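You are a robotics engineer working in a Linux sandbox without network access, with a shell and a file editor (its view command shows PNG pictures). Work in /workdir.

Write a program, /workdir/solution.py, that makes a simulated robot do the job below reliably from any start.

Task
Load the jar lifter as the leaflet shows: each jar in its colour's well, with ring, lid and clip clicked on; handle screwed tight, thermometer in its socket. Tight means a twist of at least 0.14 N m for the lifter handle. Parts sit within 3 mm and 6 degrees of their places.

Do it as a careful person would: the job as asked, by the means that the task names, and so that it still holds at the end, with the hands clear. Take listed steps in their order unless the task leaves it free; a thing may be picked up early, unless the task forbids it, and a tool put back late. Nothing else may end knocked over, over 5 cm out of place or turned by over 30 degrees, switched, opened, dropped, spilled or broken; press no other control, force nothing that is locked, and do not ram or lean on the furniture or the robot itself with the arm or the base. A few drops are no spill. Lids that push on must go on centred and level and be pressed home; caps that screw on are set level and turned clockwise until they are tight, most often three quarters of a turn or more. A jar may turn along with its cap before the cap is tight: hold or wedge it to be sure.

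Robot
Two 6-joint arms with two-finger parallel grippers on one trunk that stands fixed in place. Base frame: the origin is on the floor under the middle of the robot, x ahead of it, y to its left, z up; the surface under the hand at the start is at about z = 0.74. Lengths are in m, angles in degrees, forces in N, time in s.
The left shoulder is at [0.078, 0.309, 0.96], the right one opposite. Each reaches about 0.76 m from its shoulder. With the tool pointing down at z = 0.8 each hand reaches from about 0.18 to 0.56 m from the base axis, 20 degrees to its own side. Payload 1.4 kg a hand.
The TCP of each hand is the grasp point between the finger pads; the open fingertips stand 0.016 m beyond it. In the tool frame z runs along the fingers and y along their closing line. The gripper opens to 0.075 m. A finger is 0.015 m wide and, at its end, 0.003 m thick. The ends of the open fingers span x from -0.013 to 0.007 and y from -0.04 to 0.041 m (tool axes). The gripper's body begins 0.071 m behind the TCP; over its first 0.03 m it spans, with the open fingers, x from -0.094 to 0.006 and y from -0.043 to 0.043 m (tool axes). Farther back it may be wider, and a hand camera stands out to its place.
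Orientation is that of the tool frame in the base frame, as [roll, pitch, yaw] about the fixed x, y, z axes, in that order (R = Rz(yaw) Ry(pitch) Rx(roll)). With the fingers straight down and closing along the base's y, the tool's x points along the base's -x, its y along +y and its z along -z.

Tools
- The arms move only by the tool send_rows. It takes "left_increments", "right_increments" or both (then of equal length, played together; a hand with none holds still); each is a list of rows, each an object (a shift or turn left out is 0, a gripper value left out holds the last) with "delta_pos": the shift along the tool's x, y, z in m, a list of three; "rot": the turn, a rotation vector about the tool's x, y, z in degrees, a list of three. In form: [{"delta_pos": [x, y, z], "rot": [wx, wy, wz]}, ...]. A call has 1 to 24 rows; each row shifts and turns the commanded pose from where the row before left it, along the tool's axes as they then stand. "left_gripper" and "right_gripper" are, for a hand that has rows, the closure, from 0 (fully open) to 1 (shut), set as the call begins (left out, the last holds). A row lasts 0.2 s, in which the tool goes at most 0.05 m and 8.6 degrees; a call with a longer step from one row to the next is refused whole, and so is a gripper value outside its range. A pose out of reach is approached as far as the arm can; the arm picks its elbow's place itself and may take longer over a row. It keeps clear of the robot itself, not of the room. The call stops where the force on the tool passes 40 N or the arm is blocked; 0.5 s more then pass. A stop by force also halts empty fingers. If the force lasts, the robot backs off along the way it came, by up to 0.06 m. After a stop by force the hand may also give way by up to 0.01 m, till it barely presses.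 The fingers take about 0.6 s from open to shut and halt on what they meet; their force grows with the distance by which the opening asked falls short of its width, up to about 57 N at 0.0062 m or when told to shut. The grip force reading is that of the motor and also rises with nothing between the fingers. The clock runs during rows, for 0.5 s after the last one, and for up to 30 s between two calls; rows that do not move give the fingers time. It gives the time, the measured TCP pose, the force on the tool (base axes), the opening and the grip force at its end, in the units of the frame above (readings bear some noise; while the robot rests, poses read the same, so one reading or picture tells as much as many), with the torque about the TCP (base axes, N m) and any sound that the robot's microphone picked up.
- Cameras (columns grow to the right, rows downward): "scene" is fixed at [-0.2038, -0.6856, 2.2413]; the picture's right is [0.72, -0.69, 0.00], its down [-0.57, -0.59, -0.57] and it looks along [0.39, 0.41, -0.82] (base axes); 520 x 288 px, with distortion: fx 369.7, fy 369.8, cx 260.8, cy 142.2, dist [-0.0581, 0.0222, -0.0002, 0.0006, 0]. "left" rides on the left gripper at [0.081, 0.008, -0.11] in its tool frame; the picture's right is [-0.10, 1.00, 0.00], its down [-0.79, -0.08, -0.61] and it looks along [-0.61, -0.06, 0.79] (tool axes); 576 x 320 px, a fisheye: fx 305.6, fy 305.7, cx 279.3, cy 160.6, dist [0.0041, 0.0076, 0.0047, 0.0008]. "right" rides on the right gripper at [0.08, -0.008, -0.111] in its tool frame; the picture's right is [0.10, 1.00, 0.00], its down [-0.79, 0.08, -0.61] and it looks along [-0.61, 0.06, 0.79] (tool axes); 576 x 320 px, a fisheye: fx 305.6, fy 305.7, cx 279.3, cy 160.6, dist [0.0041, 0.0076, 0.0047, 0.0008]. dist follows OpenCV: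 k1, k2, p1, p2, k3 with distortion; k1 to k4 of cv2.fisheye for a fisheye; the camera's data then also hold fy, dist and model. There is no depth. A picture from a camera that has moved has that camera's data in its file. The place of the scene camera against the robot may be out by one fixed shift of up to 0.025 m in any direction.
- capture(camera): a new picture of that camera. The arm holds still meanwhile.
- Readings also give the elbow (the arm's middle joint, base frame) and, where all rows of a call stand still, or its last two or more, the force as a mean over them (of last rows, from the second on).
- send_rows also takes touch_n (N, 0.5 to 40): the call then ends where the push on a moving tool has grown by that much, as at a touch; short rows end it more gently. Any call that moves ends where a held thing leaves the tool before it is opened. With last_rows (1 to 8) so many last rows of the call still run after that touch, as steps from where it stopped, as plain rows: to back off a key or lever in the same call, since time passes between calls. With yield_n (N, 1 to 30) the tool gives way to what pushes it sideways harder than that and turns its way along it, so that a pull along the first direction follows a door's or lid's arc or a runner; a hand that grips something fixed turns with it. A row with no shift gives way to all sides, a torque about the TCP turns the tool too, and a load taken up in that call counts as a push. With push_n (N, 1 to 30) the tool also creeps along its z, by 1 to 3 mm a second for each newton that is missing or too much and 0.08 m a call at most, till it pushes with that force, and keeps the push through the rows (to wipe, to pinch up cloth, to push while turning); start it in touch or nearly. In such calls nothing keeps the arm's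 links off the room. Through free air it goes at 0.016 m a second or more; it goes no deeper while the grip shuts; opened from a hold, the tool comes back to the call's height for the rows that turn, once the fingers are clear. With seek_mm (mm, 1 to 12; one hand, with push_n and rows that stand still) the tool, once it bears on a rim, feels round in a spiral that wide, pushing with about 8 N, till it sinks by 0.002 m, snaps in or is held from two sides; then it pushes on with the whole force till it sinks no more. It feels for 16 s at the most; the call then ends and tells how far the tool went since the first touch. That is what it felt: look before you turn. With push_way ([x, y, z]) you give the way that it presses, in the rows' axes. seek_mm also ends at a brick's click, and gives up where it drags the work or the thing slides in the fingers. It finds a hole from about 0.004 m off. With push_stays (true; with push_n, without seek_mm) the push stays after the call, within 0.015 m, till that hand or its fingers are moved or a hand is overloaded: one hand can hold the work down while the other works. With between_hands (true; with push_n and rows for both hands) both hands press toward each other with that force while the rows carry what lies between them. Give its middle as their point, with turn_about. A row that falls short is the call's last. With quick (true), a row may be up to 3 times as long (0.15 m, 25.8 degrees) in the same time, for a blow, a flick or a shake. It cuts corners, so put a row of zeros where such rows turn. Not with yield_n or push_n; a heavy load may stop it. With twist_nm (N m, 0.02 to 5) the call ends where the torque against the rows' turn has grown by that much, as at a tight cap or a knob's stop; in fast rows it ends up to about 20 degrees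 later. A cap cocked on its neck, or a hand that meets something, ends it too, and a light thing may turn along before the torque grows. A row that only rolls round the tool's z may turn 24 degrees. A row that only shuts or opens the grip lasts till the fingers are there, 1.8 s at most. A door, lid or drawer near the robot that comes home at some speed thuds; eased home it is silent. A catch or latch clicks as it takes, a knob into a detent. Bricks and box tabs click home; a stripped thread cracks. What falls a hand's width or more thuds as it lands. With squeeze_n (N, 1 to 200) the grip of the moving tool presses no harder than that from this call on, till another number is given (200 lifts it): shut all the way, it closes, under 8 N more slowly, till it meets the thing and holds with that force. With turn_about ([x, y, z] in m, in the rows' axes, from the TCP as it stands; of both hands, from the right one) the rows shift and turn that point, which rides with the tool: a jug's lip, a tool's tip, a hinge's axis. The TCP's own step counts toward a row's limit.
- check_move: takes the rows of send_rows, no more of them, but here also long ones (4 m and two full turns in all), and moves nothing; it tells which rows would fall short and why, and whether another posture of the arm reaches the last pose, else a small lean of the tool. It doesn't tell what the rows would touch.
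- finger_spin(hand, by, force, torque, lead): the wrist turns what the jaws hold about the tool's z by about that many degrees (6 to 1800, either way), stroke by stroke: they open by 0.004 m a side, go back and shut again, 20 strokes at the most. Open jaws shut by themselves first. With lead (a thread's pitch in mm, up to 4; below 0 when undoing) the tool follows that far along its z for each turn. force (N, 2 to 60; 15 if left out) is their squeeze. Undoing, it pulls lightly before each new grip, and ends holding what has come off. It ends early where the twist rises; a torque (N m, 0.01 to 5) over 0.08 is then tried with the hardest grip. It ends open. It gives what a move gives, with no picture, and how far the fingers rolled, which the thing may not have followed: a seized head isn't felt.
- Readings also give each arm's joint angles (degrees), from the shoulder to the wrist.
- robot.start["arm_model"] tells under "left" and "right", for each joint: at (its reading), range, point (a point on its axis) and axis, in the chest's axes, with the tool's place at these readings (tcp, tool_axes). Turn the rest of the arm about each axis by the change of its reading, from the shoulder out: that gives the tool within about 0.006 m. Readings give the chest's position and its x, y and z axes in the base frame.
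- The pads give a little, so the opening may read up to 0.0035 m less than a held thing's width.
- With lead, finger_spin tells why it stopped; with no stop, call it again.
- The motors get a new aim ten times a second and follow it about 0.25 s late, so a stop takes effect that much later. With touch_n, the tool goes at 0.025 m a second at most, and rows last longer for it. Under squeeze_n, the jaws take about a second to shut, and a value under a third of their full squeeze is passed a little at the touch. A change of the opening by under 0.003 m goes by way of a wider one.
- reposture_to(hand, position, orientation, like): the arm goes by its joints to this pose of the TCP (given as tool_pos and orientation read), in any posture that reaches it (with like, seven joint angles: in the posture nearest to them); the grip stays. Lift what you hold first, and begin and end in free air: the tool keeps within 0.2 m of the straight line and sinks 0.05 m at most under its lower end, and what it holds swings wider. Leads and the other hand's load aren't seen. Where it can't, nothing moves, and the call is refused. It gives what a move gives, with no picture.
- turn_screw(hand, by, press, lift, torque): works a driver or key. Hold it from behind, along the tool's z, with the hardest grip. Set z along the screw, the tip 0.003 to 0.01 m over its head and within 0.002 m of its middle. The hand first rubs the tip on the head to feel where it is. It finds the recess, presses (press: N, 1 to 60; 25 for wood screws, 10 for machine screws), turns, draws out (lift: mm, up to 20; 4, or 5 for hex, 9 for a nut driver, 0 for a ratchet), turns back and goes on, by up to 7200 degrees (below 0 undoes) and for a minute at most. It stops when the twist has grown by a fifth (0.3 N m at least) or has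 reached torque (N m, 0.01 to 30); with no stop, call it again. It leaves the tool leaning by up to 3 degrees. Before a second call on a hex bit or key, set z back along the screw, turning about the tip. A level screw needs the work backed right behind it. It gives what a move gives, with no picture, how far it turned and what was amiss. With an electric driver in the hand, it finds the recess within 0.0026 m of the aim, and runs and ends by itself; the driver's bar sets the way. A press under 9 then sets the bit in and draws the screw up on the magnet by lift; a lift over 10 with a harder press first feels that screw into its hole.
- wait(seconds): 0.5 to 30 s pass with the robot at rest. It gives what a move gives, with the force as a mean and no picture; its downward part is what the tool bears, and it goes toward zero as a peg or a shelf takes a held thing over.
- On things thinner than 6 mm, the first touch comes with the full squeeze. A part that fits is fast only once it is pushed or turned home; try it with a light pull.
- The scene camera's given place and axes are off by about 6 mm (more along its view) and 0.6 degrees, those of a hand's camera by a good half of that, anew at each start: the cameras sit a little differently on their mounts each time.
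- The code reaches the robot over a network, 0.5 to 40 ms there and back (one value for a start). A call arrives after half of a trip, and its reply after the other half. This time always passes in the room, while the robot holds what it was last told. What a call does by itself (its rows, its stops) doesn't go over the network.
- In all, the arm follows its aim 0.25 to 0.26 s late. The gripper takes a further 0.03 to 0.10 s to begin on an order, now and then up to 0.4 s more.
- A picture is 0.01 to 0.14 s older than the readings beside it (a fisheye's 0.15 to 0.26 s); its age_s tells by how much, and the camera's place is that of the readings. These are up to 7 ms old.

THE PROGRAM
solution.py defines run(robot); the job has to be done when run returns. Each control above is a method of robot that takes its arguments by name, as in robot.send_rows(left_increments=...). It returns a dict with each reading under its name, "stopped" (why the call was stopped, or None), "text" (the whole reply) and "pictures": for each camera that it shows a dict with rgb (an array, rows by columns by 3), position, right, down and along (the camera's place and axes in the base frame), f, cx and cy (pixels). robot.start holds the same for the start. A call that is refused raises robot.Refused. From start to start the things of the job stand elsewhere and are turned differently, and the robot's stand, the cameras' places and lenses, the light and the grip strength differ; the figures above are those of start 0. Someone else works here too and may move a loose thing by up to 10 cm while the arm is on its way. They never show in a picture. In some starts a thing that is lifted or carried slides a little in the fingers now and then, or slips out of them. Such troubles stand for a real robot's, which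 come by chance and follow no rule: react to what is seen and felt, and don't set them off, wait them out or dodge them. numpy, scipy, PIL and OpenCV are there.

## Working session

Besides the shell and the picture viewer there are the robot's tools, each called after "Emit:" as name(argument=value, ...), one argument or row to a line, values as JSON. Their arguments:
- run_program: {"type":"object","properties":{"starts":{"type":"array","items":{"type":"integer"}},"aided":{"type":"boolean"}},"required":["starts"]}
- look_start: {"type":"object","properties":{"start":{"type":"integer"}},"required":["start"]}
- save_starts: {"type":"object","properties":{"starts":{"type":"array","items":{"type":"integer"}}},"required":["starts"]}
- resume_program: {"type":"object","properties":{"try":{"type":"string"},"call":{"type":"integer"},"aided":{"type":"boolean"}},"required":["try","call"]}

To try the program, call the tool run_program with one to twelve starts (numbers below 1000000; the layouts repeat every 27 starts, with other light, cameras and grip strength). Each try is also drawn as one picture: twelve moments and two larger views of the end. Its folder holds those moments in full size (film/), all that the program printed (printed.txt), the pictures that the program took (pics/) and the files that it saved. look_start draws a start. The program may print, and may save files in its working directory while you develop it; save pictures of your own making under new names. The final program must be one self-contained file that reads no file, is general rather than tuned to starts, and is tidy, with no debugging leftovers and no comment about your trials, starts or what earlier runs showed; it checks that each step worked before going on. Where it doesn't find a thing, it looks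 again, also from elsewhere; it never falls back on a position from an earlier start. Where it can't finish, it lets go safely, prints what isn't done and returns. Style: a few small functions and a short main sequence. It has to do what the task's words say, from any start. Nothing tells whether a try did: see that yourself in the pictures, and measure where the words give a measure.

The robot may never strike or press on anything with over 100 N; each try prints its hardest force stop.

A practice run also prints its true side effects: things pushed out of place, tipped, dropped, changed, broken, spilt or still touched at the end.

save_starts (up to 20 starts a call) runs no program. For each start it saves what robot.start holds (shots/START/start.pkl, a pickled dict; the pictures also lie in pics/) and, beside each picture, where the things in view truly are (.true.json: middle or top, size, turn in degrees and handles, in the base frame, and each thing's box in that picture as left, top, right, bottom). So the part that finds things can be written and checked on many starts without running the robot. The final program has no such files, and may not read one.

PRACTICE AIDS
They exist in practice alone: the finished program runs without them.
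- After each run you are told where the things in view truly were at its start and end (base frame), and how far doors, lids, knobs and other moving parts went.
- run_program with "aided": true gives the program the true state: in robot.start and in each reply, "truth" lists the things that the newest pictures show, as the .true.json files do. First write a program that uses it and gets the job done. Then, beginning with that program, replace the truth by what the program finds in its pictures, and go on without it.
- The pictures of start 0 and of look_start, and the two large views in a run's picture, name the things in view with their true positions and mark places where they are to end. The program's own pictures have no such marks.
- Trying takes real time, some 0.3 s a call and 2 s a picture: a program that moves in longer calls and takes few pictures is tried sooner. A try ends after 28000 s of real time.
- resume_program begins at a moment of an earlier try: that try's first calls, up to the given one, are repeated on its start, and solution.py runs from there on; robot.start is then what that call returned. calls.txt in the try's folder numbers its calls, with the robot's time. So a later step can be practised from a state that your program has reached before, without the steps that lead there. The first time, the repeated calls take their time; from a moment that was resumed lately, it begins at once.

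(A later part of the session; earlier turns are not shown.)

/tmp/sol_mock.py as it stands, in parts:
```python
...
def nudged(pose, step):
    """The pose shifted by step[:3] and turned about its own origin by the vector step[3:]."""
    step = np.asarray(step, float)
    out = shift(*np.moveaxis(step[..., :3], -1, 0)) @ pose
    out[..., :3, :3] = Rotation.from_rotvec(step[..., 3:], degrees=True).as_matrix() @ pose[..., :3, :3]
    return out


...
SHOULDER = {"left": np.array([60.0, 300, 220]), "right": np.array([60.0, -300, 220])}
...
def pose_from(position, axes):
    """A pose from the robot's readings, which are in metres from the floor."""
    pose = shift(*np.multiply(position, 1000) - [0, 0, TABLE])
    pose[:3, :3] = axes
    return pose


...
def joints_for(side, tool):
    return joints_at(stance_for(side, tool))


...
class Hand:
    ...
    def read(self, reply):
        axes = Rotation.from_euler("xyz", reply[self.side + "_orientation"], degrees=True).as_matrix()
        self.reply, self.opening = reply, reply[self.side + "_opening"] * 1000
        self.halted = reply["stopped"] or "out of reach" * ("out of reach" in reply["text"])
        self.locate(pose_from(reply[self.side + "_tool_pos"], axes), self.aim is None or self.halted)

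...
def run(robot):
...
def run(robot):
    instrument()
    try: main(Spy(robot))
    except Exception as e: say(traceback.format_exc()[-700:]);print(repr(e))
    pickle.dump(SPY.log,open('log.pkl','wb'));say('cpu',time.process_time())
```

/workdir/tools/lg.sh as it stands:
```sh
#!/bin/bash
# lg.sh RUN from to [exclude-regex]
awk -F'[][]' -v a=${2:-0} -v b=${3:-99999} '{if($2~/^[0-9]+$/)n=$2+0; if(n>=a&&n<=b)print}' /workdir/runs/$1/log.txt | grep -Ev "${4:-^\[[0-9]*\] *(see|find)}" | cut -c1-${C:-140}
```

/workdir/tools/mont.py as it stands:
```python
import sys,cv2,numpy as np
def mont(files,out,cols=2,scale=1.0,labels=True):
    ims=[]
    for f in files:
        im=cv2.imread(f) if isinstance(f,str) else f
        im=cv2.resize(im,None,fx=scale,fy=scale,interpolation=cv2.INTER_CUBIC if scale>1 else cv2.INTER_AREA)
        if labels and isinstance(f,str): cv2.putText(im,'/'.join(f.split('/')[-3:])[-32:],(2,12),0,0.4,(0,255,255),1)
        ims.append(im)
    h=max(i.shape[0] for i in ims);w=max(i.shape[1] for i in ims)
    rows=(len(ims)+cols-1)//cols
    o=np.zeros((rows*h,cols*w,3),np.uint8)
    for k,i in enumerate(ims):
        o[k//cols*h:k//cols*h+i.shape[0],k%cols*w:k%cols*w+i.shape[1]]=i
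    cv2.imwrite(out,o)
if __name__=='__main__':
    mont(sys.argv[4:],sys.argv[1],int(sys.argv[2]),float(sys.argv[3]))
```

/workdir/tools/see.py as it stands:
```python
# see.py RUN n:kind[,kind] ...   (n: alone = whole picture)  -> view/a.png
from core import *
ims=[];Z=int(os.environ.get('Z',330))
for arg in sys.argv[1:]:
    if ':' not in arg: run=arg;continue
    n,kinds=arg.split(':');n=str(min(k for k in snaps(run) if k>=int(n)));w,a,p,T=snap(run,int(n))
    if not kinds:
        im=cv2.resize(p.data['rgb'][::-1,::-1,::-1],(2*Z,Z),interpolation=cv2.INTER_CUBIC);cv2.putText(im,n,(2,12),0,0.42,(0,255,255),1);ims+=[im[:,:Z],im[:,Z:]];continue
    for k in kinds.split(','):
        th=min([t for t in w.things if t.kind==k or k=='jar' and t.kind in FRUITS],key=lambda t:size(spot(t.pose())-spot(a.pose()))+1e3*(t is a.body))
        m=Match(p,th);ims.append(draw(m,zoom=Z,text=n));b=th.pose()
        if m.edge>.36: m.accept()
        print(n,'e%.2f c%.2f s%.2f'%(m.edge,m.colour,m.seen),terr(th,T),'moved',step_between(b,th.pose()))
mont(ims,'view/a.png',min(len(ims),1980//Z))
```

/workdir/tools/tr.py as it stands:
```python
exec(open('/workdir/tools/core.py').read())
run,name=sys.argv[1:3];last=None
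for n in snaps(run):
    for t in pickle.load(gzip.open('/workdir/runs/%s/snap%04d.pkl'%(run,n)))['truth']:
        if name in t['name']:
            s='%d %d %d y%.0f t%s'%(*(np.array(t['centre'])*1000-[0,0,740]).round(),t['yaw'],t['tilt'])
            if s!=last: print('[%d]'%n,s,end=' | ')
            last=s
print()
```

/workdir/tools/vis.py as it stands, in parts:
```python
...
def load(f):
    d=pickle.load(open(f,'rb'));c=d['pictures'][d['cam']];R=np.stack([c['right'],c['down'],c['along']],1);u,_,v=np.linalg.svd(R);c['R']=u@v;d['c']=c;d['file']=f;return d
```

```bash
cd /workdir; grep -E "STROKE" runs/023_start7/log.txt | cut -c1-150 | sed -n '1,40p'; grep -E "SEATED|HOME|SETBACK|!!" runs/023_start7/log.txt | cut -c1-170
```

```text
[228] STROKE F [-1, 7, 3, 7, 4, 3, 5, 5, 3] [-0.7 1.1 -0.3] [-0.0 -0.0 30.3] err[-6.8 -3.6 0.3] at[344 23 103] t0/0.0 y142 [344 23 21] t0/0.0 y-104
[243] STROKE F [2, 7, 5, 1, 5, 5, 7, 1, -1] [-0.5 1.4 0.2] [-0.0 0.0 30.2] err[-6.7 -3.6 0.2] at[344 23 103] t0/0.1 y15 [344 23 21] t0/0.0 y-104
[256] STROKE F [0, 7, 2, 3, 0, 2, 5, 3, -2] [-1.4 1.5 -0.3] [0.0 0.0 30.1] err[-6.7 -3.7 1.1] at[344 23 102] t0/0.0 y-112 [344 23 21] t0/0.0 y-104
[269] STROKE F [2, 4, 6, 4, 5, 5, 4, 6, -1] [-1.6 1.2 -0.4] [0.0 0.1 29.9] err[-6.6 -3.6 0.9] at[344 23 102] t0/0.0 y124 [344 23 21] t0/0.0 y-104
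[284] STROKE F [2, 0, 5, 4, 5, 1, 0, 2, -1] [-1.3 1.8 0.4] [0.0 0.1 29.8] err[-6.6 -3.6 0.8] at[344 23 102] t0/0.0 y-1 [344 23 21] t0/0.0 y-104
[299] STROKE F [2, 8, 5, 6, 3, 7, 4, 5, 2] [-1.2 1.9 -0.1] [0.0 0.1 29.6] err[-6.6 -3.7 1.6] at[344 23 101] t0/0.0 y-127 [344 23 21] t0/0.0 y-104
[313] STROKE F [5, 4, 2, 7, 0, 3, 2, 1, 2] [-0.8 1.7 0.7] [0.1 0.1 29.5] err[-6.6 -3.7 1.5] at[344 23 101] t0/0.0 y106 [344 23 21] t0/0.0 y-104
[328] STROKE F [-6, 2, -1, 4, -4, 1, 0, 5, 1] [-0.6 1.2 0.5] [0.1 0.1 29.4] err[-6.5 -3.7 1.4] at[344 23 101] t0/0.0 y-20 [344 23 21] t0/0.0 y-104
[341] STROKE F [1, 1, 1, 5, 1, 5, 2, 8, 4] [-1.8 1.9 0.2] [0.1 0.1 29.4] err[-6.6 -3.7 2.4] at[344 23 100] t0/0.0 y-145 [344 23 21] t0/0.0 y-104
[356] STROKE F [0, -1, 1, 0, 3, 2, 1, 0, 3] [-0.9 1.7 0.0] [0.1 0.1 29.4] err[-6.6 -3.7 2.4] at[344 23 100] t0/0.0 y89 [344 23 21] t0/0.0 y-104
[371] STROKE F [4, 4, 7, 5, 7, 5, 1, 4, 2] [-2.0 1.3 -0.1] [0.1 0.0 29.4] err[-6.6 -3.7 2.4] at[344 23 100] t0/0.0 y-34 [344 23 21] t0/0.0 y-104
[385] STROKE F [-3, 8, 17, 11, 17, 17, 18, 6, 1] [-1.2 1.7 0.1] [0.1 0.0 29.4] err[-6.6 -3.7 3.4] at[344 23 99] t0/0.0 y-161 [344 23 21] t0/0.0 y-104
[397] STROKE T [8, 14, 12, 13, 21, 21, 2] [-1.2 1.6 0.5] [0.1 0.0 29.4] err[-6.6 -3.7 3.4] at[344 23 99] t0/0.0 y168 [344 23 21] t0/0.0 y-104
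[409] STROKE F [8, 8, 11, 9, 22, 18, 12, 12, -3] [-1.0 1.5 -0.0] [0.1 -0.0 29.4] err[-6.6 -3.7 3.4] at[344 23 99] t0/0.0 y167 [344 23 21] t0/0.0 y-104
[424] STROKE F [5, 10, 8, 13, 16, 18, 9, 8, -1] [-1.3 1.0 -0.5] [0.1 -0.0 29.4] err[-6.6 -3.7 3.4] at[344 23 99] t0/0.0 y167 [344 23 21] t0/0.0 y-104
[440] STROKE F [-2, 4, 11, 16, 18, 15, 6, 8, 0] [-0.6 1.9 0.2] [0.1 -0.0 29.4] err[-6.6 -3.7 3.4] at[344 23 99] t0/0.0 y167 [344 23 21] t0/0.0 y-104
[454] STROKE F [7, 9, 13, 19, 22, 15, 12, 13, 3] [-0.6 1.1 1.0] [0.1 -0.1 29.5] err[-6.6 -3.7 3.5] at[344 23 99] t0/0.0 y167 [344 23 21] t0/0.0 y-104
[470] STROKE F [6, 15, 11, 16, 19, 21, 9, 7, -5] [-1.2 1.6 0.1] [0.1 -0.1 29.5] err[-6.6 -3.7 3.5] at[344 23 99] t0/0.0 y167 [344 23 21] t0/0.0 y-104
[483] STROKE T [3, 10, 9, 12, 24, 20, 9] [-1.1 1.1 0.1] [0.2 -0.1 29.5] err[-6.7 -3.8 3.5] at[344 23 99] t0/0.1 y167 [344 23 21] t0/0.0 y-104
[498] STROKE F [0, 15, 11, 19, 18, 23, 14, 7, -4] [-1.4 1.9 0.2] [0.2 -0.1 29.5] err[-6.7 -2.8 3.5] at[344 22 99] t0/0.1 y167 [344 22 21] t0/0.0 y-104
[512] STROKE F [6, 11, 10, 15, 17, 25, 10, 13, -6] [-0.7 1.2 0.4] [0.2 -0.1 29.5] err[-6.7 -2.8 3.5] at[344 22 99] t0/0.1 y167 [344 22 21] t0/0.0 y-10
[567] STROKE F [1, 14, 14, 18, 18, 17, 12, 11, 2] [-0.8 2.8 0.2] [0.0 0.1 26.3] err[-6.8 -2.9 0.3] at[344 22 99] t0/0.1 y167 [344 22 21] t0/0.0 y-104
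[583] STROKE F [-6, 13, 12, 19, 25, 17, 8, 11, -2] [-1.0 1.4 0.2] [0.1 0.2 26.3] err[-6.8 -3.0 0.3] at[344 22 99] t0/0.1 y167 [344 22 21] t0/0.0 y-105
[598] STROKE F [6, 12, 6, 14, 15, 18, 10, 11, -3] [-1.0 1.4 0.0] [0.0 0.1 26.3] err[-6.8 -3.0 0.3] at[344 22 99] t0/0.0 y167 [344 22 21] t0/0.0 y-105
[612] STROKE F [8, 9, 12, 13, 12, 17, 8, 8, -1] [-0.1 0.7 0.8] [0.0 0.1 26.4] err[-6.8 -3.1 0.4] at[344 22 99] t0/0.1 y167 [344 22 21] t0/0.0 y-105
[627] STROKE F [2, 9, 6, 8, 16, 15, 7, 9, -3] [-1.7 1.7 -0.2] [0.0 0.1 26.3] err[-6.8 -3.1 0.3] at[344 22 99] t0/0.1 y167 [344 22 21] t0/0.0 y-105
[641] STROKE F [2, 11, 11, 12, 19, 21, 9, 8, 0] [-0.1 1.1 0.3] [0.0 0.1 26.4] err[-6.8 -3.1 0.4] at[344 22 99] t0/0.1 y167 [344 22 21] t0/0.0 y-105
[657] STROKE F [10, 11, 15, 17, 17, 16, 9, 10, 5] [-0.9 1.2 0.3] [0.1 0.1 26.4] err[-6.9 -3.2 0.4] at[344 22 99] t0/0.1 y167 [344 22 21] t0/0.0 y-105
[672] STROKE F [6, 8, 14, 15, 17, 21, 19, 9, -2] [-1.2 1.5 -0.0] [0.1 0.1 26.4] err[-6.9 -3.2 0.4] at[344 22 99] t0/0.1 y167 [344 22 21] t0/0.0 y-105
[686] STROKE F [7, 9, 6, 17, 15, 14, 9, 8, -1] [-0.7 2.0 -0.3] [0.1 0.1 26.4] err[-6.9 -3.2 0.4] at[344 22 99] t0/0.1 y167 [344 22 21] t0/0.0 y-105
[701] STROKE F [2, 8, 13, 16, 14, 16, 9, 8, 1] [-1.2 1.3 -0.1] [0.1 0.1 26.4] err[-6.9 -3.2 0.4] at[344 22 99] t0/0.1 y167 [344 22 21] t0/0.0 y-105
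[715] STROKE F [-7, 11, 10, 15, 15, 16, 9, 6, 0] [-0.7 1.5 0.2] [0.1 0.1 26.4] err[-6.9 -3.2 0.4] at[344 22 99] t0/0.1 y167 [344 22 21] t0/0.0 y-105
[727] STROKE T [5, 12, 12, 17, 21, 25, 10] [-1.4 0.5 -0.2] [0.1 0.1 26.4] err[-6.9 -3.2 0.4] at[344 22 99] t0/0.1 y167 [344 22 21] t0/0.0 y-105
[160] HOME T [-2.6 -2.6 5.4 -0.3 0.3 -45.0] Fz [1.2 0.1 -1.1 -4.8] 
[166] SEATED [handle/lift] [0.6 -1.5 5.3 0.7 -0.3 -0.0]
[168]  !! ['right hand out of reach, approached as far as the arm can: row 19 (row 19: joint 4 at its end (1 is at the shoulder); short by 0.012 m and 3.0 degrees)']
[168] SETBACK tighten the right arm was stopped: out of reach
[512] SETBACK tighten the handle doesn't get tight
[748]  !! ['left hand out of reach, approached as far as the arm can: row 16 (row 16: joint 4 at its end (1 is at the shoulder); short by 0.004 m and 0.0 degrees)']
[748] SETBACK insert the left arm was stopped: out of reach
[756]  !! ['left hand out of reach, approached as far as the arm can: row 21 (row 21: joint 4 at its end (1 is at the shoulder); short by 0.018 m and 1.0 degrees)']
[756] SETBACK recover the left arm was stopped: out of reach
[787] HOME T [1.2 -0.9 1.3 0.1 -0.4 0.2] Fz [1.8 2.7] 
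[793] SEATED [gooseberry jar/lift] [1.3 -0.7 1.1 0.3 -0.6 0.0]
[826] HOME T [0.2 -2.0 -0.8 -0.1 0.0 0.0] Fz [1.5 2.8] 
[832] SEATED [plum jar/lift] [0.9 -0.2 1.8 -0.1 -0.1 0.0]
[856] HOME T [-1.2 0.0 1.0 0.2 0.2 -0.3] Fz [2.5 4.4] 
[862] SEATED [apricot jar/lift] [-0.4 0.5 1.0 -0.2 -0.0 0.0]
[893] HOME T [-0.1 0.1 -1.0 -0.2 0.0 0.2] Fz [1.2 4.7] 
[899] SEATED [ring/goos] [0.5 0.3 -0.2 -0.1 -0.0 0.0]
[924] HOME T [-0.7 -0.5 -0.5 0.2 -0.3 0.4] Fz [1.4 6.1] 
[930] SEATED [ring/plum] [-1.1 -0.2 0.6 0.2 0.5 0.0]
[961] HOME T [0.4 1.1 -0.6 -0.3 -0.7 0.3] Fz [4.1 6.2] 
[967] SEATED [ring/apri] [1.3 0.0 0.2 -0.0 -0.0 0.0]
[999] HOME T [-2.6 -1.0 -1.6 -0.0 -0.1 -0.2] Fz [1.1 7.2 10.0 12.8] 
[1005] SEATED [lid/goos] [-1.3 -0.1 0.4 -0.1 -0.2 0.0]
[1042] HOME T [-2.1 -1.5 -1.4 -0.1 -0.1 0.4] Fz [1.1 5.0 8.4 12.8] 
[1048] SEATED [lid/plum] [-1.0 -1.1 0.2 -0.7 0.1 0.0]
[1093] HOME T [-0.7 1.5 -1.9 0.3 0.2 -0.4] Fz [2.0 5.4 10.0 13.4] 
[1099] SEATED [lid/apri] [1.0 1.0 0.8 0.3 -0.1 -0.0]
[1137]  !! ['heard: snap']
[1137] HOME T [-1.1 1.3 -2.4 0.2 0.5 -0.3] Fz [1.0 5.3] snap
[1143] SEATED [clip/goos] [-1.0 1.5 1.1 0.2 0.3 0.1]
[1180]  !! ['heard: snap']
[1180] HOME T [-0.1 0.9 -1.7 0.3 0.1 -0.3] Fz [4.8] snap
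[1186] SEATED [clip/plum] [-1.1 1.0 -0.3 1.2 0.9 0.0]
[1228]  !! ['heard: snap']
[1228] HOME T [0.6 1.1 -1.9 -0.2 0.0 -0.1] Fz [1.5 5.2] snap
[1234] SEATED [clip/apri] [1.1 -0.5 -0.1 0.1 -0.6 0.0]
[1357] HOME T [-1.0 -2.5 -1.1 -0.3 0.6 -0.0] Fz [5.0 6.0] 
[1363] SEATED [thermometer/lift] [0.6 -0.1 -0.9 -1.1 0.6 -0.0]
```

View /workdir/runs/023_start7/film.png

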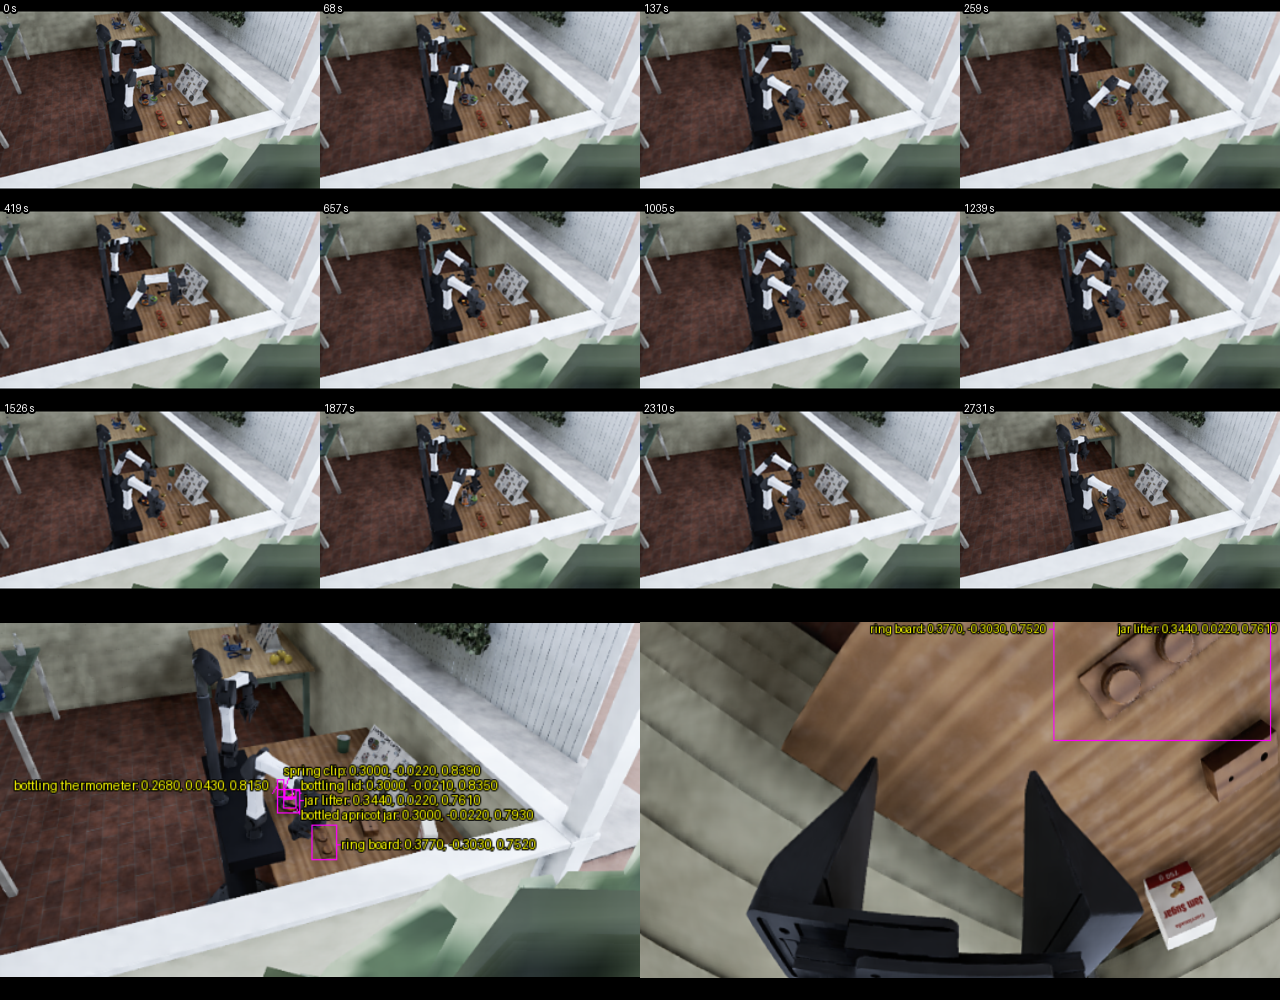

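```bash
cd /workdir && for r in runs/023*; do echo $r; stat -c '%y %n' $r/solution.py $(ls $r/snap*.pkl | sed -n '1p;$p') $(ls $r/pics/* | sed -n '1p;$p') $r/log.txt $r/film.png | cut -c12-19,36-; ls $r/snap*|wc -l; tail -1 $r/log.txt; done; stat -c '%y' /tmp/mockall.txt; df -h /workdir | tail -1; du -sh runs; head -5 runs/023_start7/calls.txt | cut -c1-200
```

```text
runs/023_start1
07:43:05 runs/023_start1/solution.py
07:43:17 runs/023_start1/snap0005.pkl
08:11:04 runs/023_start1/snap0886.pkl
00:00:00 runs/023_start1/pics/000_left.json
00:00:00 runs/023_start1/pics/948_right.png
08:13:52 runs/023_start1/log.txt
00:00:00 runs/023_start1/film.png
177
[944] cpu 182.11
runs/023_start11
07:43:06 runs/023_start11/solution.py
07:43:19 runs/023_start11/snap0006.pkl
08:55:55 runs/023_start11/snap2203.pkl
00:00:00 runs/023_start11/pics/000_left.json
00:00:00 runs/023_start11/pics/999_left.png
08:56:39 runs/023_start11/log.txt
00:00:00 runs/023_start11/film.png
530
[2221] cpu 398.81
runs/023_start23
07:43:06 runs/023_start23/solution.py
07:43:20 runs/023_start23/snap0006.pkl
07:58:26 runs/023_start23/snap0385.pkl
00:00:00 runs/023_start23/pics/000_left.json
00:00:00 runs/023_start23/pics/432_right.png
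07:59:09 runs/023_start23/log.txt
00:00:00 runs/023_start23/film.png
110
[403] cpu 206.23
runs/023_start7
07:43:06 runs/023_start7/solution.py
07:43:20 runs/023_start7/snap0006.pkl
08:26:42 runs/023_start7/snap1363.pkl
00:00:00 runs/023_start7/pics/000_left.json
00:00:00 runs/023_start7/pics/999_right.png
08:27:05 runs/023_start7/log.txt
00:00:00 runs/023_start7/film.png
282
[1381] cpu 233.08
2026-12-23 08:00:10.545540207 +0000
/dev/vda        252G  4.6G   77G   6% /
2.9G	runs
1 3.8 s send_rows
2 9.2 s send_rows
3 10.7 s send_rows
4 16.1 s send_rows
5 19.6 s send_rows
```

```bash
cd /workdir && for n in $(seq 0 26); do echo "== $n $(tail -1 /tmp/mockout$n | cut -c1-40) | $(grep -E 'pick.* 0$|SETBACK|Error|uncover' /tmp/mock$n/log.txt | cut -d' ' -f2- | sed 's/> pick //;s/SETBACK [a-z_]* the//' | uniq -c | sed 's/^ *1 //;s/^ *//' | head -7 | tr '\n' ';' | cut -c1-330)"; done
```

```text
== 0 mock 0 304 745.5000000000008 | handle <R w14 lean-63 c0.3> 0;> uncover lid2;lid is out of reach;> uncover lid2;lid is out of reach;> uncover lid2;lid is out of reach;
== 1 mock 1 140 323.7000000000001 | handle <L w14 lean-84 c1.5> 0;
== 2 mock 2 395 1081.0999999999995 | handle <R w24 lean14 c1.6> 0;thermometer <L w38 lean-35 c0.4> 0;
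== 3 mock 3 139 315.6 | handle <R w14 lean133 c0.5> 0;
== 4 mock 4 410 1056.0000000000005 | handle <L w14 lean-56 c0.3> 0;fingers missed the ring;thermometer <R w6 lean126 c1.3> 0;
== 5 mock 5 80 143.6 | > uncover handle;handle is out of reach;> uncover handle;handle is out of reach;> uncover handle;handle is out of reach;> uncover handle;
== 6 mock 6 366 992.2000000000002 | handle <R w24 lean14 c1.9> 0;> uncover lid2;
== 7 mock 7 390 1027.2 | handle <R w14 lean-91 c0.5> 0;thermometer <R w38 lean-42 c0.1> 0;
== 8 mock 8 409 1109.6999999999991 | handle <L w14 lean-42 c0.9> 0;gooseberry jar <L w56 lean0 c0.0> 0;thermometer <R w38 lean-42 c0.2> 0;
== 9 mock 9 394 955.1000000000004 | handle <R w14 lean91 c0.2> 0;> uncover thermometer;thermometer is out of reach;> uncover thermometer;thermometer is out of reach;> uncover thermometer;thermometer is out of reach;
== 10 mock 10 389 1003.3000000000004 | handle <R w24 lean14 c1.7> 0;thermometer <R w38 lean-35 c0.1> 0;
== 11 mock 11 381 1060.0999999999995 | handle <L w24 lean0 c1.6> 0;thermometer <R w38 lean-77 c0.1> 0;
== 12 mock 12 320 787.3000000000005 | handle <R w14 lean-63 c0.2> 0;gooseberry jar <L w56 lean15 c0.2> 0;> uncover lid1;lid is out of reach;> uncover lid1;lid is out of reach;> uncover lid1;
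== 13 mock 13 376 1019.0000000000002 | handle <R w14 lean-63 c0.3> 0;
== 14 mock 14 375 1043.7 | handle <L w14 lean-49 c0.2> 0;
== 15 mock 15 325 834.8000000000001 | handle <R w14 lean105 c0.6> 0;> uncover lid1;lid is out of reach;> uncover lid1;lid is out of reach;> uncover lid1;lid is out of reach;
== 16 mock 16 361 1096.199999999997 | handle <R w14 lean119 c0.8> 0;9  fingers missed the ring;
== 17 mock 17 316 787.3000000000006 | handle <R w14 lean119 c0.3> 0;gooseberry jar <L w56 lean0 c0.0> 0;> uncover lid2;lid is out of reach;> uncover lid2;lid is out of reach;> uncover lid2;
== 18 mock 18 81 148.9 | > uncover handle;handle is out of reach;> uncover handle;handle is out of reach;> uncover handle;handle is out of reach;> uncover handle;
== 19 mock 19 406 1095.1999999999996 | handle <R w24 lean14 c1.7> 0;plum jar <L w56 lean0 c0.0> 0;
== 20 mock 20 80 143.4 | > uncover handle;handle is out of reach;> uncover handle;handle is out of reach;> uncover handle;handle is out of reach;> uncover handle;
== 21 mock 21 317 767.8000000000008 | handle <R w14 lean105 c0.3> 0;> uncover lid2;lid is out of reach;> uncover lid2;lid is out of reach;> uncover lid2;lid is out of reach;
== 22 mock 22 384 1043.6000000000001 | handle <R w14 lean-70 c0.2> 0;apricot jar <L w56 lean0 c0.0> 0;thermometer <R w6 lean-56 c4.1> 0;
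== 23 mock 23 397 1102.6999999999996 | handle <L w24 lean7 c1.5> 0;gooseberry jar <L w56 lean25 c0.4> 0;
== 24 mock 24 381 1065.299999999999 | handle <R w24 lean14 c1.6> 0;thermometer <R w38 lean-63 c0.6> 0;
== 25 mock 25 380 1027.4 | handle <R w14 lean98 c0.3> 0;plum jar <L w56 lean0 c0.0> 0;thermometer <R w13 lean21 c1.2> 0;
== 26 mock 26 314 782.4999999999994 | handle <R w14 lean-70 c0.2> 0;9  fingers missed the ring;
```

```bash
cd /workdir && tools/lg.sh 023_start23 66 125 'find|see . (lifter|fingers|clip|plum|goose|lid|ring|block|apri)' | cut -c1-150; python3 tools/tr.py 023_start23 'lifter handle'; python3 - <<'EOF'
import pickle
for n,kw,r in pickle.load(open('/workdir/runs/023_start23/log.pkl','rb')):
    if 68<n<92: print(n,len(kw.get('left_increments',[])),kw.get('left_gripper'),r['left_tool_pos'],r['left_opening'],r['left_force'],r['left_joint angles'])
EOF
```

```text
[70] > fill [handle/lift]
[70] > pick handle <L w24 lean7 c1.5> 0
[77]  see L handle T m0.67 c0.52 s1.00 z1.2 [1.0 0.5 -0.7 -0.0 0.0] err[-11.6 -1.9 -0.5] at[701 141 12] t86/85.6 y-32
[79]  see L handle T m0.66 c0.49 s1.00 z2.5 [-0.2 -0.5 0.2 -0.0 0.0] err[-11.9 -2.3 -0.3] at[701 141 12] t86/85.6 y-32
[85]  see L handle T m0.64 c0.47 s0.97 z0.8 [-0.0 0.1 0.1 0.0 -0.0] err[-12.0 -2.3 -0.4] at[701 141 12] t86/85.6 y-32
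[90]  see L handle T m0.66 c0.48 s0.97 z1.2 [-0.0 -0.1 0.1 0.0 -0.0] err[-12.1 -2.4 -0.3] at[701 141 12] t86/85.6 y-32
[95]  see L handle T m0.59 c0.51 s0.98 z1.2 [-0.0 0.1 0.1 0.0 -0.0] err[-12.1 -2.3 -0.2] at[701 141 12] t86/85.7 y-32
[98]  see L handle F m0.42 c0.66 s0.89 z1.0 [0.0 0.0 0.0 0.0 0.0] err[-18.0 5.8 8.6] at[700 137 35] t79/85.5 y-43
[98]  see L handle T m0.47 c0.63 s0.88 z2.0 [9.0 -7.9 -5.7 -1.7 0.4] err[-11.8 -0.2 5.1] at[700 137 35] t79/83.8 y-43
[98] > put_down L 
[100]  !! stopped in row 15 (left hand): the held thing left the tool; the commanded pose is now the ['heard: thud']
[100] SETBACK put_down the handle slipped out
[100] > recover 
[110] > survey 
[6] 701 141 12 y-32 t86 | [98] 700 137 35 y-43 t79 | [113] 759 107 12 y164 t86 | 
69 0 None [0.199, 0.5061, 1.0035] 0.0 [0.0, 0.6, 0.4] [-54.4, 3.5, 0.0, 95.5, 79.8, 92.5, 0.6]
70 0 None [0.1989, 0.506, 1.0035] 0.0 [0.7, 0.9, 0.8] [-54.4, 3.5, 0.0, 95.5, 79.8, 92.5, 0.6]
71 0 None [0.1984, 0.5054, 1.0034] 0.0 [0.0, -0.5, 0.9] [-54.4, 3.4, 0.0, 95.6, 79.9, 92.6, 0.6]
72 24 0.5066666666666666 [0.5585, 0.3011, 1.0165] 0.037 [-3.0, -0.2, -2.2] [-1.6, 33.1, 0.0, 56.5, 58.5, 83.9, -6.1]
73 24 0.5066666666666666 [0.6052, 0.1543, 1.0334] 0.037 [-3.9, 0.7, -1.5] [12.6, 46.8, 0.0, 32.8, 60.0, 80.1, -7.2]
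74 24 0.5066666666666666 [0.6079, 0.1191, 1.0328] 0.037 [-1.4, -0.1, -0.7] [15.7, 51.2, 0.0, 25.6, 61.6, 79.1, -7.5]
75 24 0.5066666666666666 [0.613, 0.1194, 1.0103] 0.037 [3.8, -1.5, 1.6] [15.5, 47.2, 0.0, 38.7, 52.0, 79.0, -7.4]
76 21 0.5066666666666666 [0.6326, 0.113, 0.841] 0.037 [1.0, 0.4, 1.4] [15.6, 53.0, 0.0, 67.7, 16.6, 79.1, -7.3]
78 9 None [0.6579, 0.0941, 0.7965] 0.037 [-3.4, 0.8, 0.3] [16.7, 64.9, 0.0, 55.3, 16.7, 79.7, -6.6]
80 7 None [0.6578, 0.0901, 0.7812] 0.037 [0.0, -0.6, 1.3] [17.2, 66.7, 0.0, 55.4, 14.8, 80.0, -6.3]
81 3 None [0.6565, 0.0887, 0.7801] 0.037 [1.7, -0.6, 0.1] [18.0, 66.7, 0.0, 55.4, 15.1, 82.8, -6.3]
82 3 None [0.6561, 0.0913, 0.779] 0.037 [0.9, 0.2, 0.3] [17.9, 66.7, 0.0, 55.4, 15.5, 83.4, -5.4]
83 3 None [0.6552, 0.091, 0.7786] 0.037 [-1.0, 1.1, -0.7] [18.0, 66.7, 0.0, 55.4, 15.6, 83.5, -4.8]
84 3 None [0.655, 0.0914, 0.7781] 0.037 [1.4, -0.5, -0.5] [17.9, 66.7, 0.0, 55.5, 15.6, 83.5, -5.0]
86 3 None [0.6562, 0.0912, 0.7782] 0.037 [1.6, 0.3, -0.2] [18.0, 66.6, 0.0, 55.8, 14.9, 83.6, -5.7]
87 3 None [0.6561, 0.0919, 0.7781] 0.037 [1.3, -0.6, 0.7] [17.5, 66.6, 0.0, 55.9, 14.8, 81.8, -5.7]
88 3 None [0.6566, 0.096, 0.7778] 0.037 [-0.2, 0.0, -1.0] [16.9, 66.6, 0.0, 55.9, 15.1, 80.6, -6.5]
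89 3 None [0.656, 0.092, 0.7782] 0.037 [-0.9, 0.1, 0.0] [17.2, 66.6, 0.0, 55.8, 14.9, 80.7, -6.4]
91 3 None [0.6565, 0.0883, 0.7782] 0.037 [2.8, -0.3, -0.4] [17.8, 66.6, 0.0, 56.1, 14.2, 81.6, -6.4]
```

```bash
cd /workdir && python3 - <<'EOF'
import pickle
for n,kw,r in pickle.load(open('/workdir/runs/023_start23/log.pkl','rb')):
    if 91<n<102: print(n,len(kw.get('left_increments',[])),kw.get('left_gripper'),r['left_tool_pos'],r['left_opening'],r['left_finger_force'],r['left_joint angles'])
for n,kw,r in pickle.load(open('/workdir/runs/023_start7/log.pkl','rb')):
    if n in(167,168,169,746,747,748,755,756): s='left' if 'left_increments' in kw else 'right';print(n,s,r[s+'_tool_pos'],r[s+'_joint angles'])
S=pickle.load(open('/workdir/shots/0/start.pkl','rb'));print([(j['range']) for j in S['arm_model']['left']['joints']] if 'joints' in S['arm_model']['left'] else S['arm_model']['left'])
EOF
Z=330 python3 tools/see.py 023_start23 79: 95: 98:
```

```text
92 3 None [0.6565, 0.0907, 0.7778] 0.037 0.1 [17.3, 66.6, 0.0, 56.2, 14.1, 80.5, -6.3]
93 3 None [0.6569, 0.0955, 0.7766] 0.037 0.2 [16.6, 66.6, 0.0, 56.5, 14.1, 79.2, -7.0]
94 3 None [0.6569, 0.0927, 0.7776] 0.037 0.0 [16.6, 66.6, 0.0, 56.5, 13.7, 78.8, -6.4]
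96 7 1.0 [0.6593, 0.0921, 0.7793] 0.0255 52.1 [16.6, 66.6, 0.0, 56.6, 12.9, 78.6, -6.5]
97 11 None [0.653, 0.097, 0.8108] 0.0241 52.2 [16.3, 62.9, 0.0, 55.3, 19.7, 78.5, -7.0]
99 0 None [0.6549, 0.097, 0.8149] 0.0241 52.0 [16.3, 62.7, 0.0, 55.1, 19.7, 78.5, -7.0]
100 24 None [0.6462, 0.0954, 0.9001] 0.0 40.4 [16.6, 58.4, 0.0, 43.1, 37.5, 78.4, -6.8]
101 0 None [0.6464, 0.0959, 0.9002] 0.0 39.7 [16.6, 58.4, 0.0, 43.1, 37.5, 78.5, -6.8]
167 right [0.4558, -0.1962, 1.0586] [11.8, 13.4, 0.0, 74.3, 61.7, 79.8, -11.5]
168 right [0.4245, -0.4342, 1.0402] [-20.2, 30.1, 0.0, 51.3, 87.6, 90.1, 0.2]
169 left [0.4958, 0.0148, 0.8447] [29.6, 66.2, 0.0, 32.9, 79.6, 64.1, -91.3]
746 left [0.3816, 0.273, 1.0083] [-3.9, 8.8, 0.0, 89.0, 80.3, 88.4, 90.1]
747 left [0.5245, 0.0798, 1.0417] [16.0, 45.7, 0.0, 32.3, 84.9, 75.5, 97.1]
748 left [0.5459, 0.0637, 1.0491] [16.7, 50.3, 0.0, 24.1, 83.1, 74.5, 97.3]
755 left [0.4997, 0.0761, 0.995] [16.7, 46.2, 0.0, 41.0, 85.6, 73.8, 97.0]
756 left [0.4341, 0.2569, 0.9982] [-4.9, 29.4, 0.0, 66.5, 87.3, 77.6, 66.4]
{'at': [-25.49, 5.64, 0.0, 96.74, 77.51, 90.54, -25.38], 'range': [[-148.0, 173.0], [-88.0, 118.0], [0.0, 0.0], [2.0, 175.0], [-88.0, 88.0], [2.0, 178.0], [-118.0, 118.0]], 'point': [[0.06, 0.3, -0.0409], [0.0781, 0.3086, 0.0], [0.0781, 0.3086, 0.0], [0.1015, 0.3198, 0.2627], [0.3291, 0.4283, 0.2688], [0.3649, 0.4454, 0.1949], [0.3292, 0.4287, 0.1595]], 'axis': [[0.0, 0.0, -1.0], [-0.4303, 0.9027, 0.0], [0.0, 0.0, 0.0], [-0.4303, 0.9027, 0.0], [-0.4303, 0.9027, 0.0], [0.9027, 0.4303, 0.002], [0.0023, -0.0094, 1.0]], 'slides': [False, False, False, False, False, False, False], 'tcp': [0.2849, 0.4298, 0.0286], 'tool_axes': [[-1.0, -0.0019, 0.0023], [-0.0018, 1.0, 0.0094], [-0.0023, 0.0094, -1.0]]}
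```

View /workdir/view/a.png

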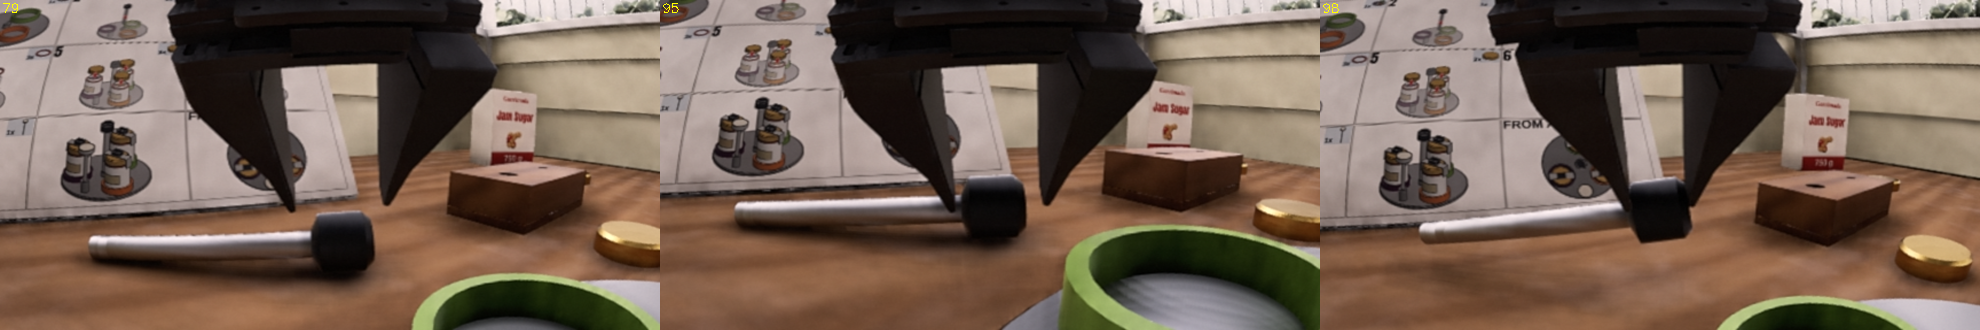

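```bash
cd /workdir && cat > tools/h1.py <<'EOF'
exec(open('/workdir/tools/core.py').read())
def track(run):
    L=pickle.load(open('/workdir/runs/%s/log.pkl'%run,'rb'));n=int(run.split('start')[1]);out={s:[] for s in SHOULDER}
    P=lambda r,s:pose_from(r[s+'_tool_pos'],Rotation.from_euler('xyz',r[s+'_orientation'],degrees=True).as_matrix())
    f='/workdir/shots/%d/start.pkl'%n;S=pickle.load(open(f,'rb'));cmd={s:P(S,s) for s in SHOULDER};q={s:joints_for(s,cmd[s]) for s in SHOULDER}
    for n,kw,r in L:
        for s in SHOULDER:
            rows=kw.get(s+'_increments');q1=joints_for(s,P(r,s))
            if rows:
                a0=joints_for(s,cmd[s])
                for w in rows: cmd[s]=cmd[s]@nudged(np.eye(4),np.r_[np.array(w['delta_pos'])*1000,w['rot']])
                out[s].append((n,len(rows),a0,joints_for(s,cmd[s]),q[s],q1,kw))
                if r['stopped'] or 'out of reach' in r['text']: cmd[s]=P(r,s)
            q[s]=q1
    return out
if __name__=='__main__':
    np.set_printoptions(precision=2)
    for n,k,a0,a1,q0,q1,kw in track(sys.argv[1])[sys.argv[2]]:
        if int(sys.argv[3])<=n<=int(sys.argv[4]): print(n,'%2d'%k,' | '.join('%5.2f %5.2f %5.2f'%(a1[j]-q0[j],q1[j]-q0[j],a1[j]-q1[j]) for j in range(6)))
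EOF
echo "per joint: pull(aim-q before) moved lag-after"; python3 tools/h1.py 023_start23 left 76 96;  python3 tools/h1.py 023_start7 right 1290 1350
```

```text
per joint: pull(aim-q before) moved lag-after
76 21 -0.27 -0.13 -0.14 |  6.26  5.62  0.64 | 29.97 29.22  0.75 | -36.14 -35.59 -0.55 |  0.33  0.20  0.14 |  0.25  0.19  0.07
78  9 -1.59 -1.13 -0.46 | 12.67 11.92  0.74 | -12.81 -12.38 -0.43 |  0.89  0.14  0.75 |  1.25  0.54  0.71 |  1.25  0.64  0.60
80  7 -0.91 -0.39 -0.52 |  2.52  1.82  0.69 |  1.13  0.01  1.13 | -2.81 -1.88 -0.93 |  1.05  0.23  0.82 |  0.94  0.36  0.58
81  3 -1.32 -0.93 -0.39 | -0.05 -0.09  0.04 |  0.53  0.11  0.41 |  0.89  0.26  0.63 |  3.82  2.97  0.85 |  0.24  0.01  0.23
82  3 -0.13  0.14 -0.27 |  0.00  0.02 -0.02 |  0.46  0.02  0.43 |  0.91  0.29  0.62 |  1.57  0.49  1.08 |  1.31  0.89  0.43
83  3 -0.21 -0.06 -0.15 | -0.01 -0.04  0.03 |  0.44  0.08  0.36 |  0.15  0.12  0.03 |  0.66  0.20  0.46 |  0.96  0.62  0.34
84  3 -0.18  0.01 -0.19 |  0.02  0.04 -0.03 |  0.40 -0.02  0.42 |  0.08  0.09 -0.02 |  0.54 -0.00  0.55 | -0.63 -0.24 -0.39
86  3 -0.18 -0.03 -0.15 | -0.26  0.00 -0.26 |  0.85  0.18  0.67 | -0.99 -0.57 -0.43 |  0.44  0.01  0.43 | -1.03 -0.68 -0.36
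87  3  0.70  0.53  0.18 | -0.16 -0.09 -0.07 |  0.57  0.36  0.21 | -0.01 -0.39  0.38 | -1.91 -1.81 -0.10 | -0.04 -0.09  0.05
88  3  0.61  0.61  0.00 | -0.11  0.13 -0.24 |  0.35 -0.32  0.67 |  0.23  0.55 -0.32 | -1.10 -1.09 -0.01 | -0.98 -0.70 -0.28
89  3 -0.84 -0.35 -0.49 | -0.19  0.02 -0.21 |  0.54 -0.03  0.57 | -0.90 -0.19 -0.71 |  0.30 -0.06  0.35 |  0.02 -0.02  0.03
91  3 -1.00 -0.57 -0.43 | -0.56 -0.00 -0.56 |  1.20  0.23  0.97 | -1.27 -0.75 -0.52 |  1.95  1.03  0.92 |  0.07  0.04  0.03
92  3  0.78  0.51  0.27 | -0.42 -0.10 -0.31 |  0.81  0.37  0.44 | -0.16 -0.25  0.09 | -1.48 -1.10 -0.37 |  0.44  0.20  0.23
93  3  0.85  0.73  0.13 | -0.36  0.03 -0.38 |  0.59  0.20  0.38 | -0.01 -0.02  0.00 | -1.68 -1.36 -0.32 | -0.85 -0.85  0.00
94  3 -0.14 -0.10 -0.03 | -0.37 -0.03 -0.34 |  0.46  0.05  0.42 | -0.98 -0.34 -0.64 | -0.85 -0.34 -0.51 |  1.00  0.76  0.24
96  7 -0.03  0.06 -0.09 | -0.34 -0.05 -0.29 |  0.42  0.14  0.28 | -0.64 -0.85  0.21 | -0.51 -0.24 -0.27 |  0.24 -0.18  0.42
1290 24 17.60 16.53  1.07 | -26.10 -24.70 -1.40 | -22.01 -22.01  0.00 | 49.78 49.90 -0.12 | -23.82 -23.64 -0.18 | 29.28 29.03  0.25
1291 24 40.48 39.45  1.03 | -20.99 -20.04 -0.95 | 24.22 23.99  0.22 | -39.42 -38.35 -1.07 | -13.59 -13.32 -0.27 | 66.56 66.03  0.52
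1292 12  8.94  8.23  0.70 | -0.48 -0.85  0.37 | 22.08 21.91  0.17 | -30.76 -29.54 -1.22 | 10.06 10.31 -0.25 | 10.86 10.45  0.42
1294  8  1.66  0.66  0.99 |  2.96  2.67  0.29 |  1.00  1.17 -0.17 | -3.12 -2.40 -0.72 | -2.09 -0.89 -1.21 |  1.24  0.72  0.52
1306  3  0.82  0.07  0.75 |  0.43  0.03  0.40 | -0.26 -0.02 -0.25 | -0.58  0.00 -0.58 | -0.65 -0.27 -0.38 |  3.80  3.06  0.74
1307  3  1.28  0.47  0.81 |  0.57 -0.04  0.62 | -0.32  0.02 -0.33 | -0.52  0.03 -0.55 | -0.43 -0.02 -0.41 |  1.04  0.32  0.71
1308  3  0.60 -0.15  0.75 |  0.76  0.08  0.68 | -0.33  0.06 -0.39 | -0.54 -0.09 -0.45 | -0.42  0.11 -0.53 |  1.51  0.96  0.55
1309  3  0.69 -0.02  0.71 | -0.14 -0.04 -0.09 | -0.37 -0.02 -0.35 | -0.48  0.03 -0.51 | -0.48 -0.07 -0.41 | -0.31 -0.44  0.14
1312  3  0.77  0.07  0.70 | -0.19  0.01 -0.20 | -0.19  0.01 -0.20 | -0.64  0.02 -0.66 | -0.48  0.08 -0.56 |  0.79  0.34  0.45
1313  3  0.70  0.06  0.65 | -0.16 -0.01 -0.15 | -0.26  0.01 -0.27 | -0.59 -0.01 -0.58 | -0.51 -0.04 -0.47 |  0.72  0.18  0.54
1314  3  0.67 -0.05  0.71 |  0.74  0.21  0.53 | -0.27  0.06 -0.33 | -0.59 -0.05 -0.54 | -0.49  0.00 -0.49 |  0.24  0.01  0.23
1315  3  0.70 -0.02  0.71 | -0.19 -0.08 -0.11 | -0.30  0.08 -0.38 | -0.56 -0.12 -0.44 | -0.49 -0.05 -0.44 | -0.17 -0.25  0.07
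1318  3  0.79  0.12  0.66 | -0.18 -0.02 -0.16 | -0.30 -0.03 -0.27 | -0.49  0.04 -0.53 | -0.51 -0.01 -0.50 |  0.00 -0.02  0.02
1319  3  0.17 -0.29  0.46 | -0.16  0.10 -0.25 | -0.30 -0.13 -0.18 | -0.51  0.13 -0.64 | -0.48  0.01 -0.50 | -0.37 -0.51  0.14
1320  3  0.73  0.21  0.52 | -0.21 -0.06 -0.15 | -0.23  0.07 -0.30 | -0.59 -0.02 -0.56 | -0.49 -0.03 -0.46 | -0.00 -0.16  0.16
1321  3  0.61  0.03  0.58 | -0.18 -0.06 -0.11 | -0.27  0.11 -0.38 | -0.57 -0.14 -0.44 | -0.47 -0.01 -0.46 |  1.38  0.87  0.52
1322  8  0.59  0.00  0.59 |  2.30  0.91  1.39 | -0.34 -0.27 -0.07 | -0.49  0.03 -0.52 | -0.47  0.08 -0.55 |  0.30  0.01  0.30
1324  5  0.28 -0.22  0.50 | -1.39 -0.61 -0.78 | -1.53 -0.59 -0.94 |  1.31  1.67 -0.36 | -0.16  0.12 -0.28 |  0.61  0.05  0.56
1327  3  0.80  0.14  0.66 |  0.78  0.11  0.66 | -0.35 -0.02 -0.34 | -2.29 -0.61 -1.68 | -0.69 -0.16 -0.53 | -0.99 -1.07  0.07
1328  3  0.68  0.10  0.58 | -0.08 -0.10  0.01 | -0.41  0.08 -0.49 | -1.03 -0.16 -0.87 |  0.94  0.95 -0.00 |  4.02  3.31  0.71
1329  3  0.62 -0.03  0.65 | -0.03  0.02 -0.04 | -0.46 -0.02 -0.44 | -0.93  0.02 -0.96 | -0.40  0.05 -0.44 | -0.32 -0.05 -0.26
1330  3 -1.79 -2.10  0.31 |  1.04  0.30  0.74 | -0.45  0.01 -0.45 | -0.95 -0.12 -0.83 |  3.09  3.01  0.09 |  0.17 -0.14  0.32
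1333  8  0.69  0.14  0.55 |  2.43  1.11  1.31 | -0.35 -0.23 -0.13 | -0.94 -0.45 -0.49 | -0.38  0.01 -0.39 |  0.27 -0.06  0.33
1335  6  0.30 -0.26  0.56 | -1.29 -0.46 -0.83 | -1.67 -0.47 -1.20 |  0.98  1.02 -0.04 |  0.01  0.22 -0.21 |  0.57  0.07  0.50
1338  3  0.03 -0.29  0.31 | -1.07 -0.26 -0.81 | -0.59  0.01 -0.59 | -0.70 -0.03 -0.66 | -0.55 -0.11 -0.44 | -1.55 -1.67  0.12
1339  3  0.14 -0.05  0.19 | -0.06  0.02 -0.08 | -0.64  0.03 -0.67 | -0.64 -0.07 -0.58 | -0.43 -0.07 -0.37 |  0.34  0.03  0.31
1340  3 -0.02 -0.41  0.39 | -0.07  0.01 -0.07 | -0.66 -0.02 -0.64 | -0.61  0.06 -0.67 | -0.39 -0.03 -0.36 | -0.48 -0.59  0.11
1341  3  1.18  0.31  0.88 | -0.07  0.03 -0.10 | -0.65 -0.08 -0.57 | -0.64  0.09 -0.73 | -0.37  0.01 -0.39 |  0.98  0.38  0.60
1344  3  0.63 -0.07  0.71 |  0.77  0.29  0.47 | -0.49  0.04 -0.53 | -0.80 -0.03 -0.77 | -0.42 -0.07 -0.35 |  0.31 -0.03  0.34
1345  3  0.67 -0.08  0.74 | -0.20 -0.03 -0.17 | -0.56  0.01 -0.56 | -0.74 -0.10 -0.64 | -0.36  0.02 -0.39 | -0.43 -0.28 -0.15
1346  3  0.71 -0.02  0.73 | -0.18 -0.01 -0.17 | -0.56 -0.03 -0.53 | -0.68  0.11 -0.79 | -0.38  0.04 -0.41 | -0.60 -0.50 -0.09
1347  3  0.72  0.04  0.68 | -0.18 -0.05 -0.13 | -0.54  0.09 -0.62 | -0.75 -0.13 -0.61 | -0.40 -0.04 -0.36 |  0.63  0.25  0.38
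1350  3  0.79  0.04  0.75 | -0.13 -0.01 -0.12 | -0.58  0.01 -0.59 | -0.67 -0.01 -0.66 | -0.43 -0.02 -0.41 |  0.49 -0.03  0.52
```

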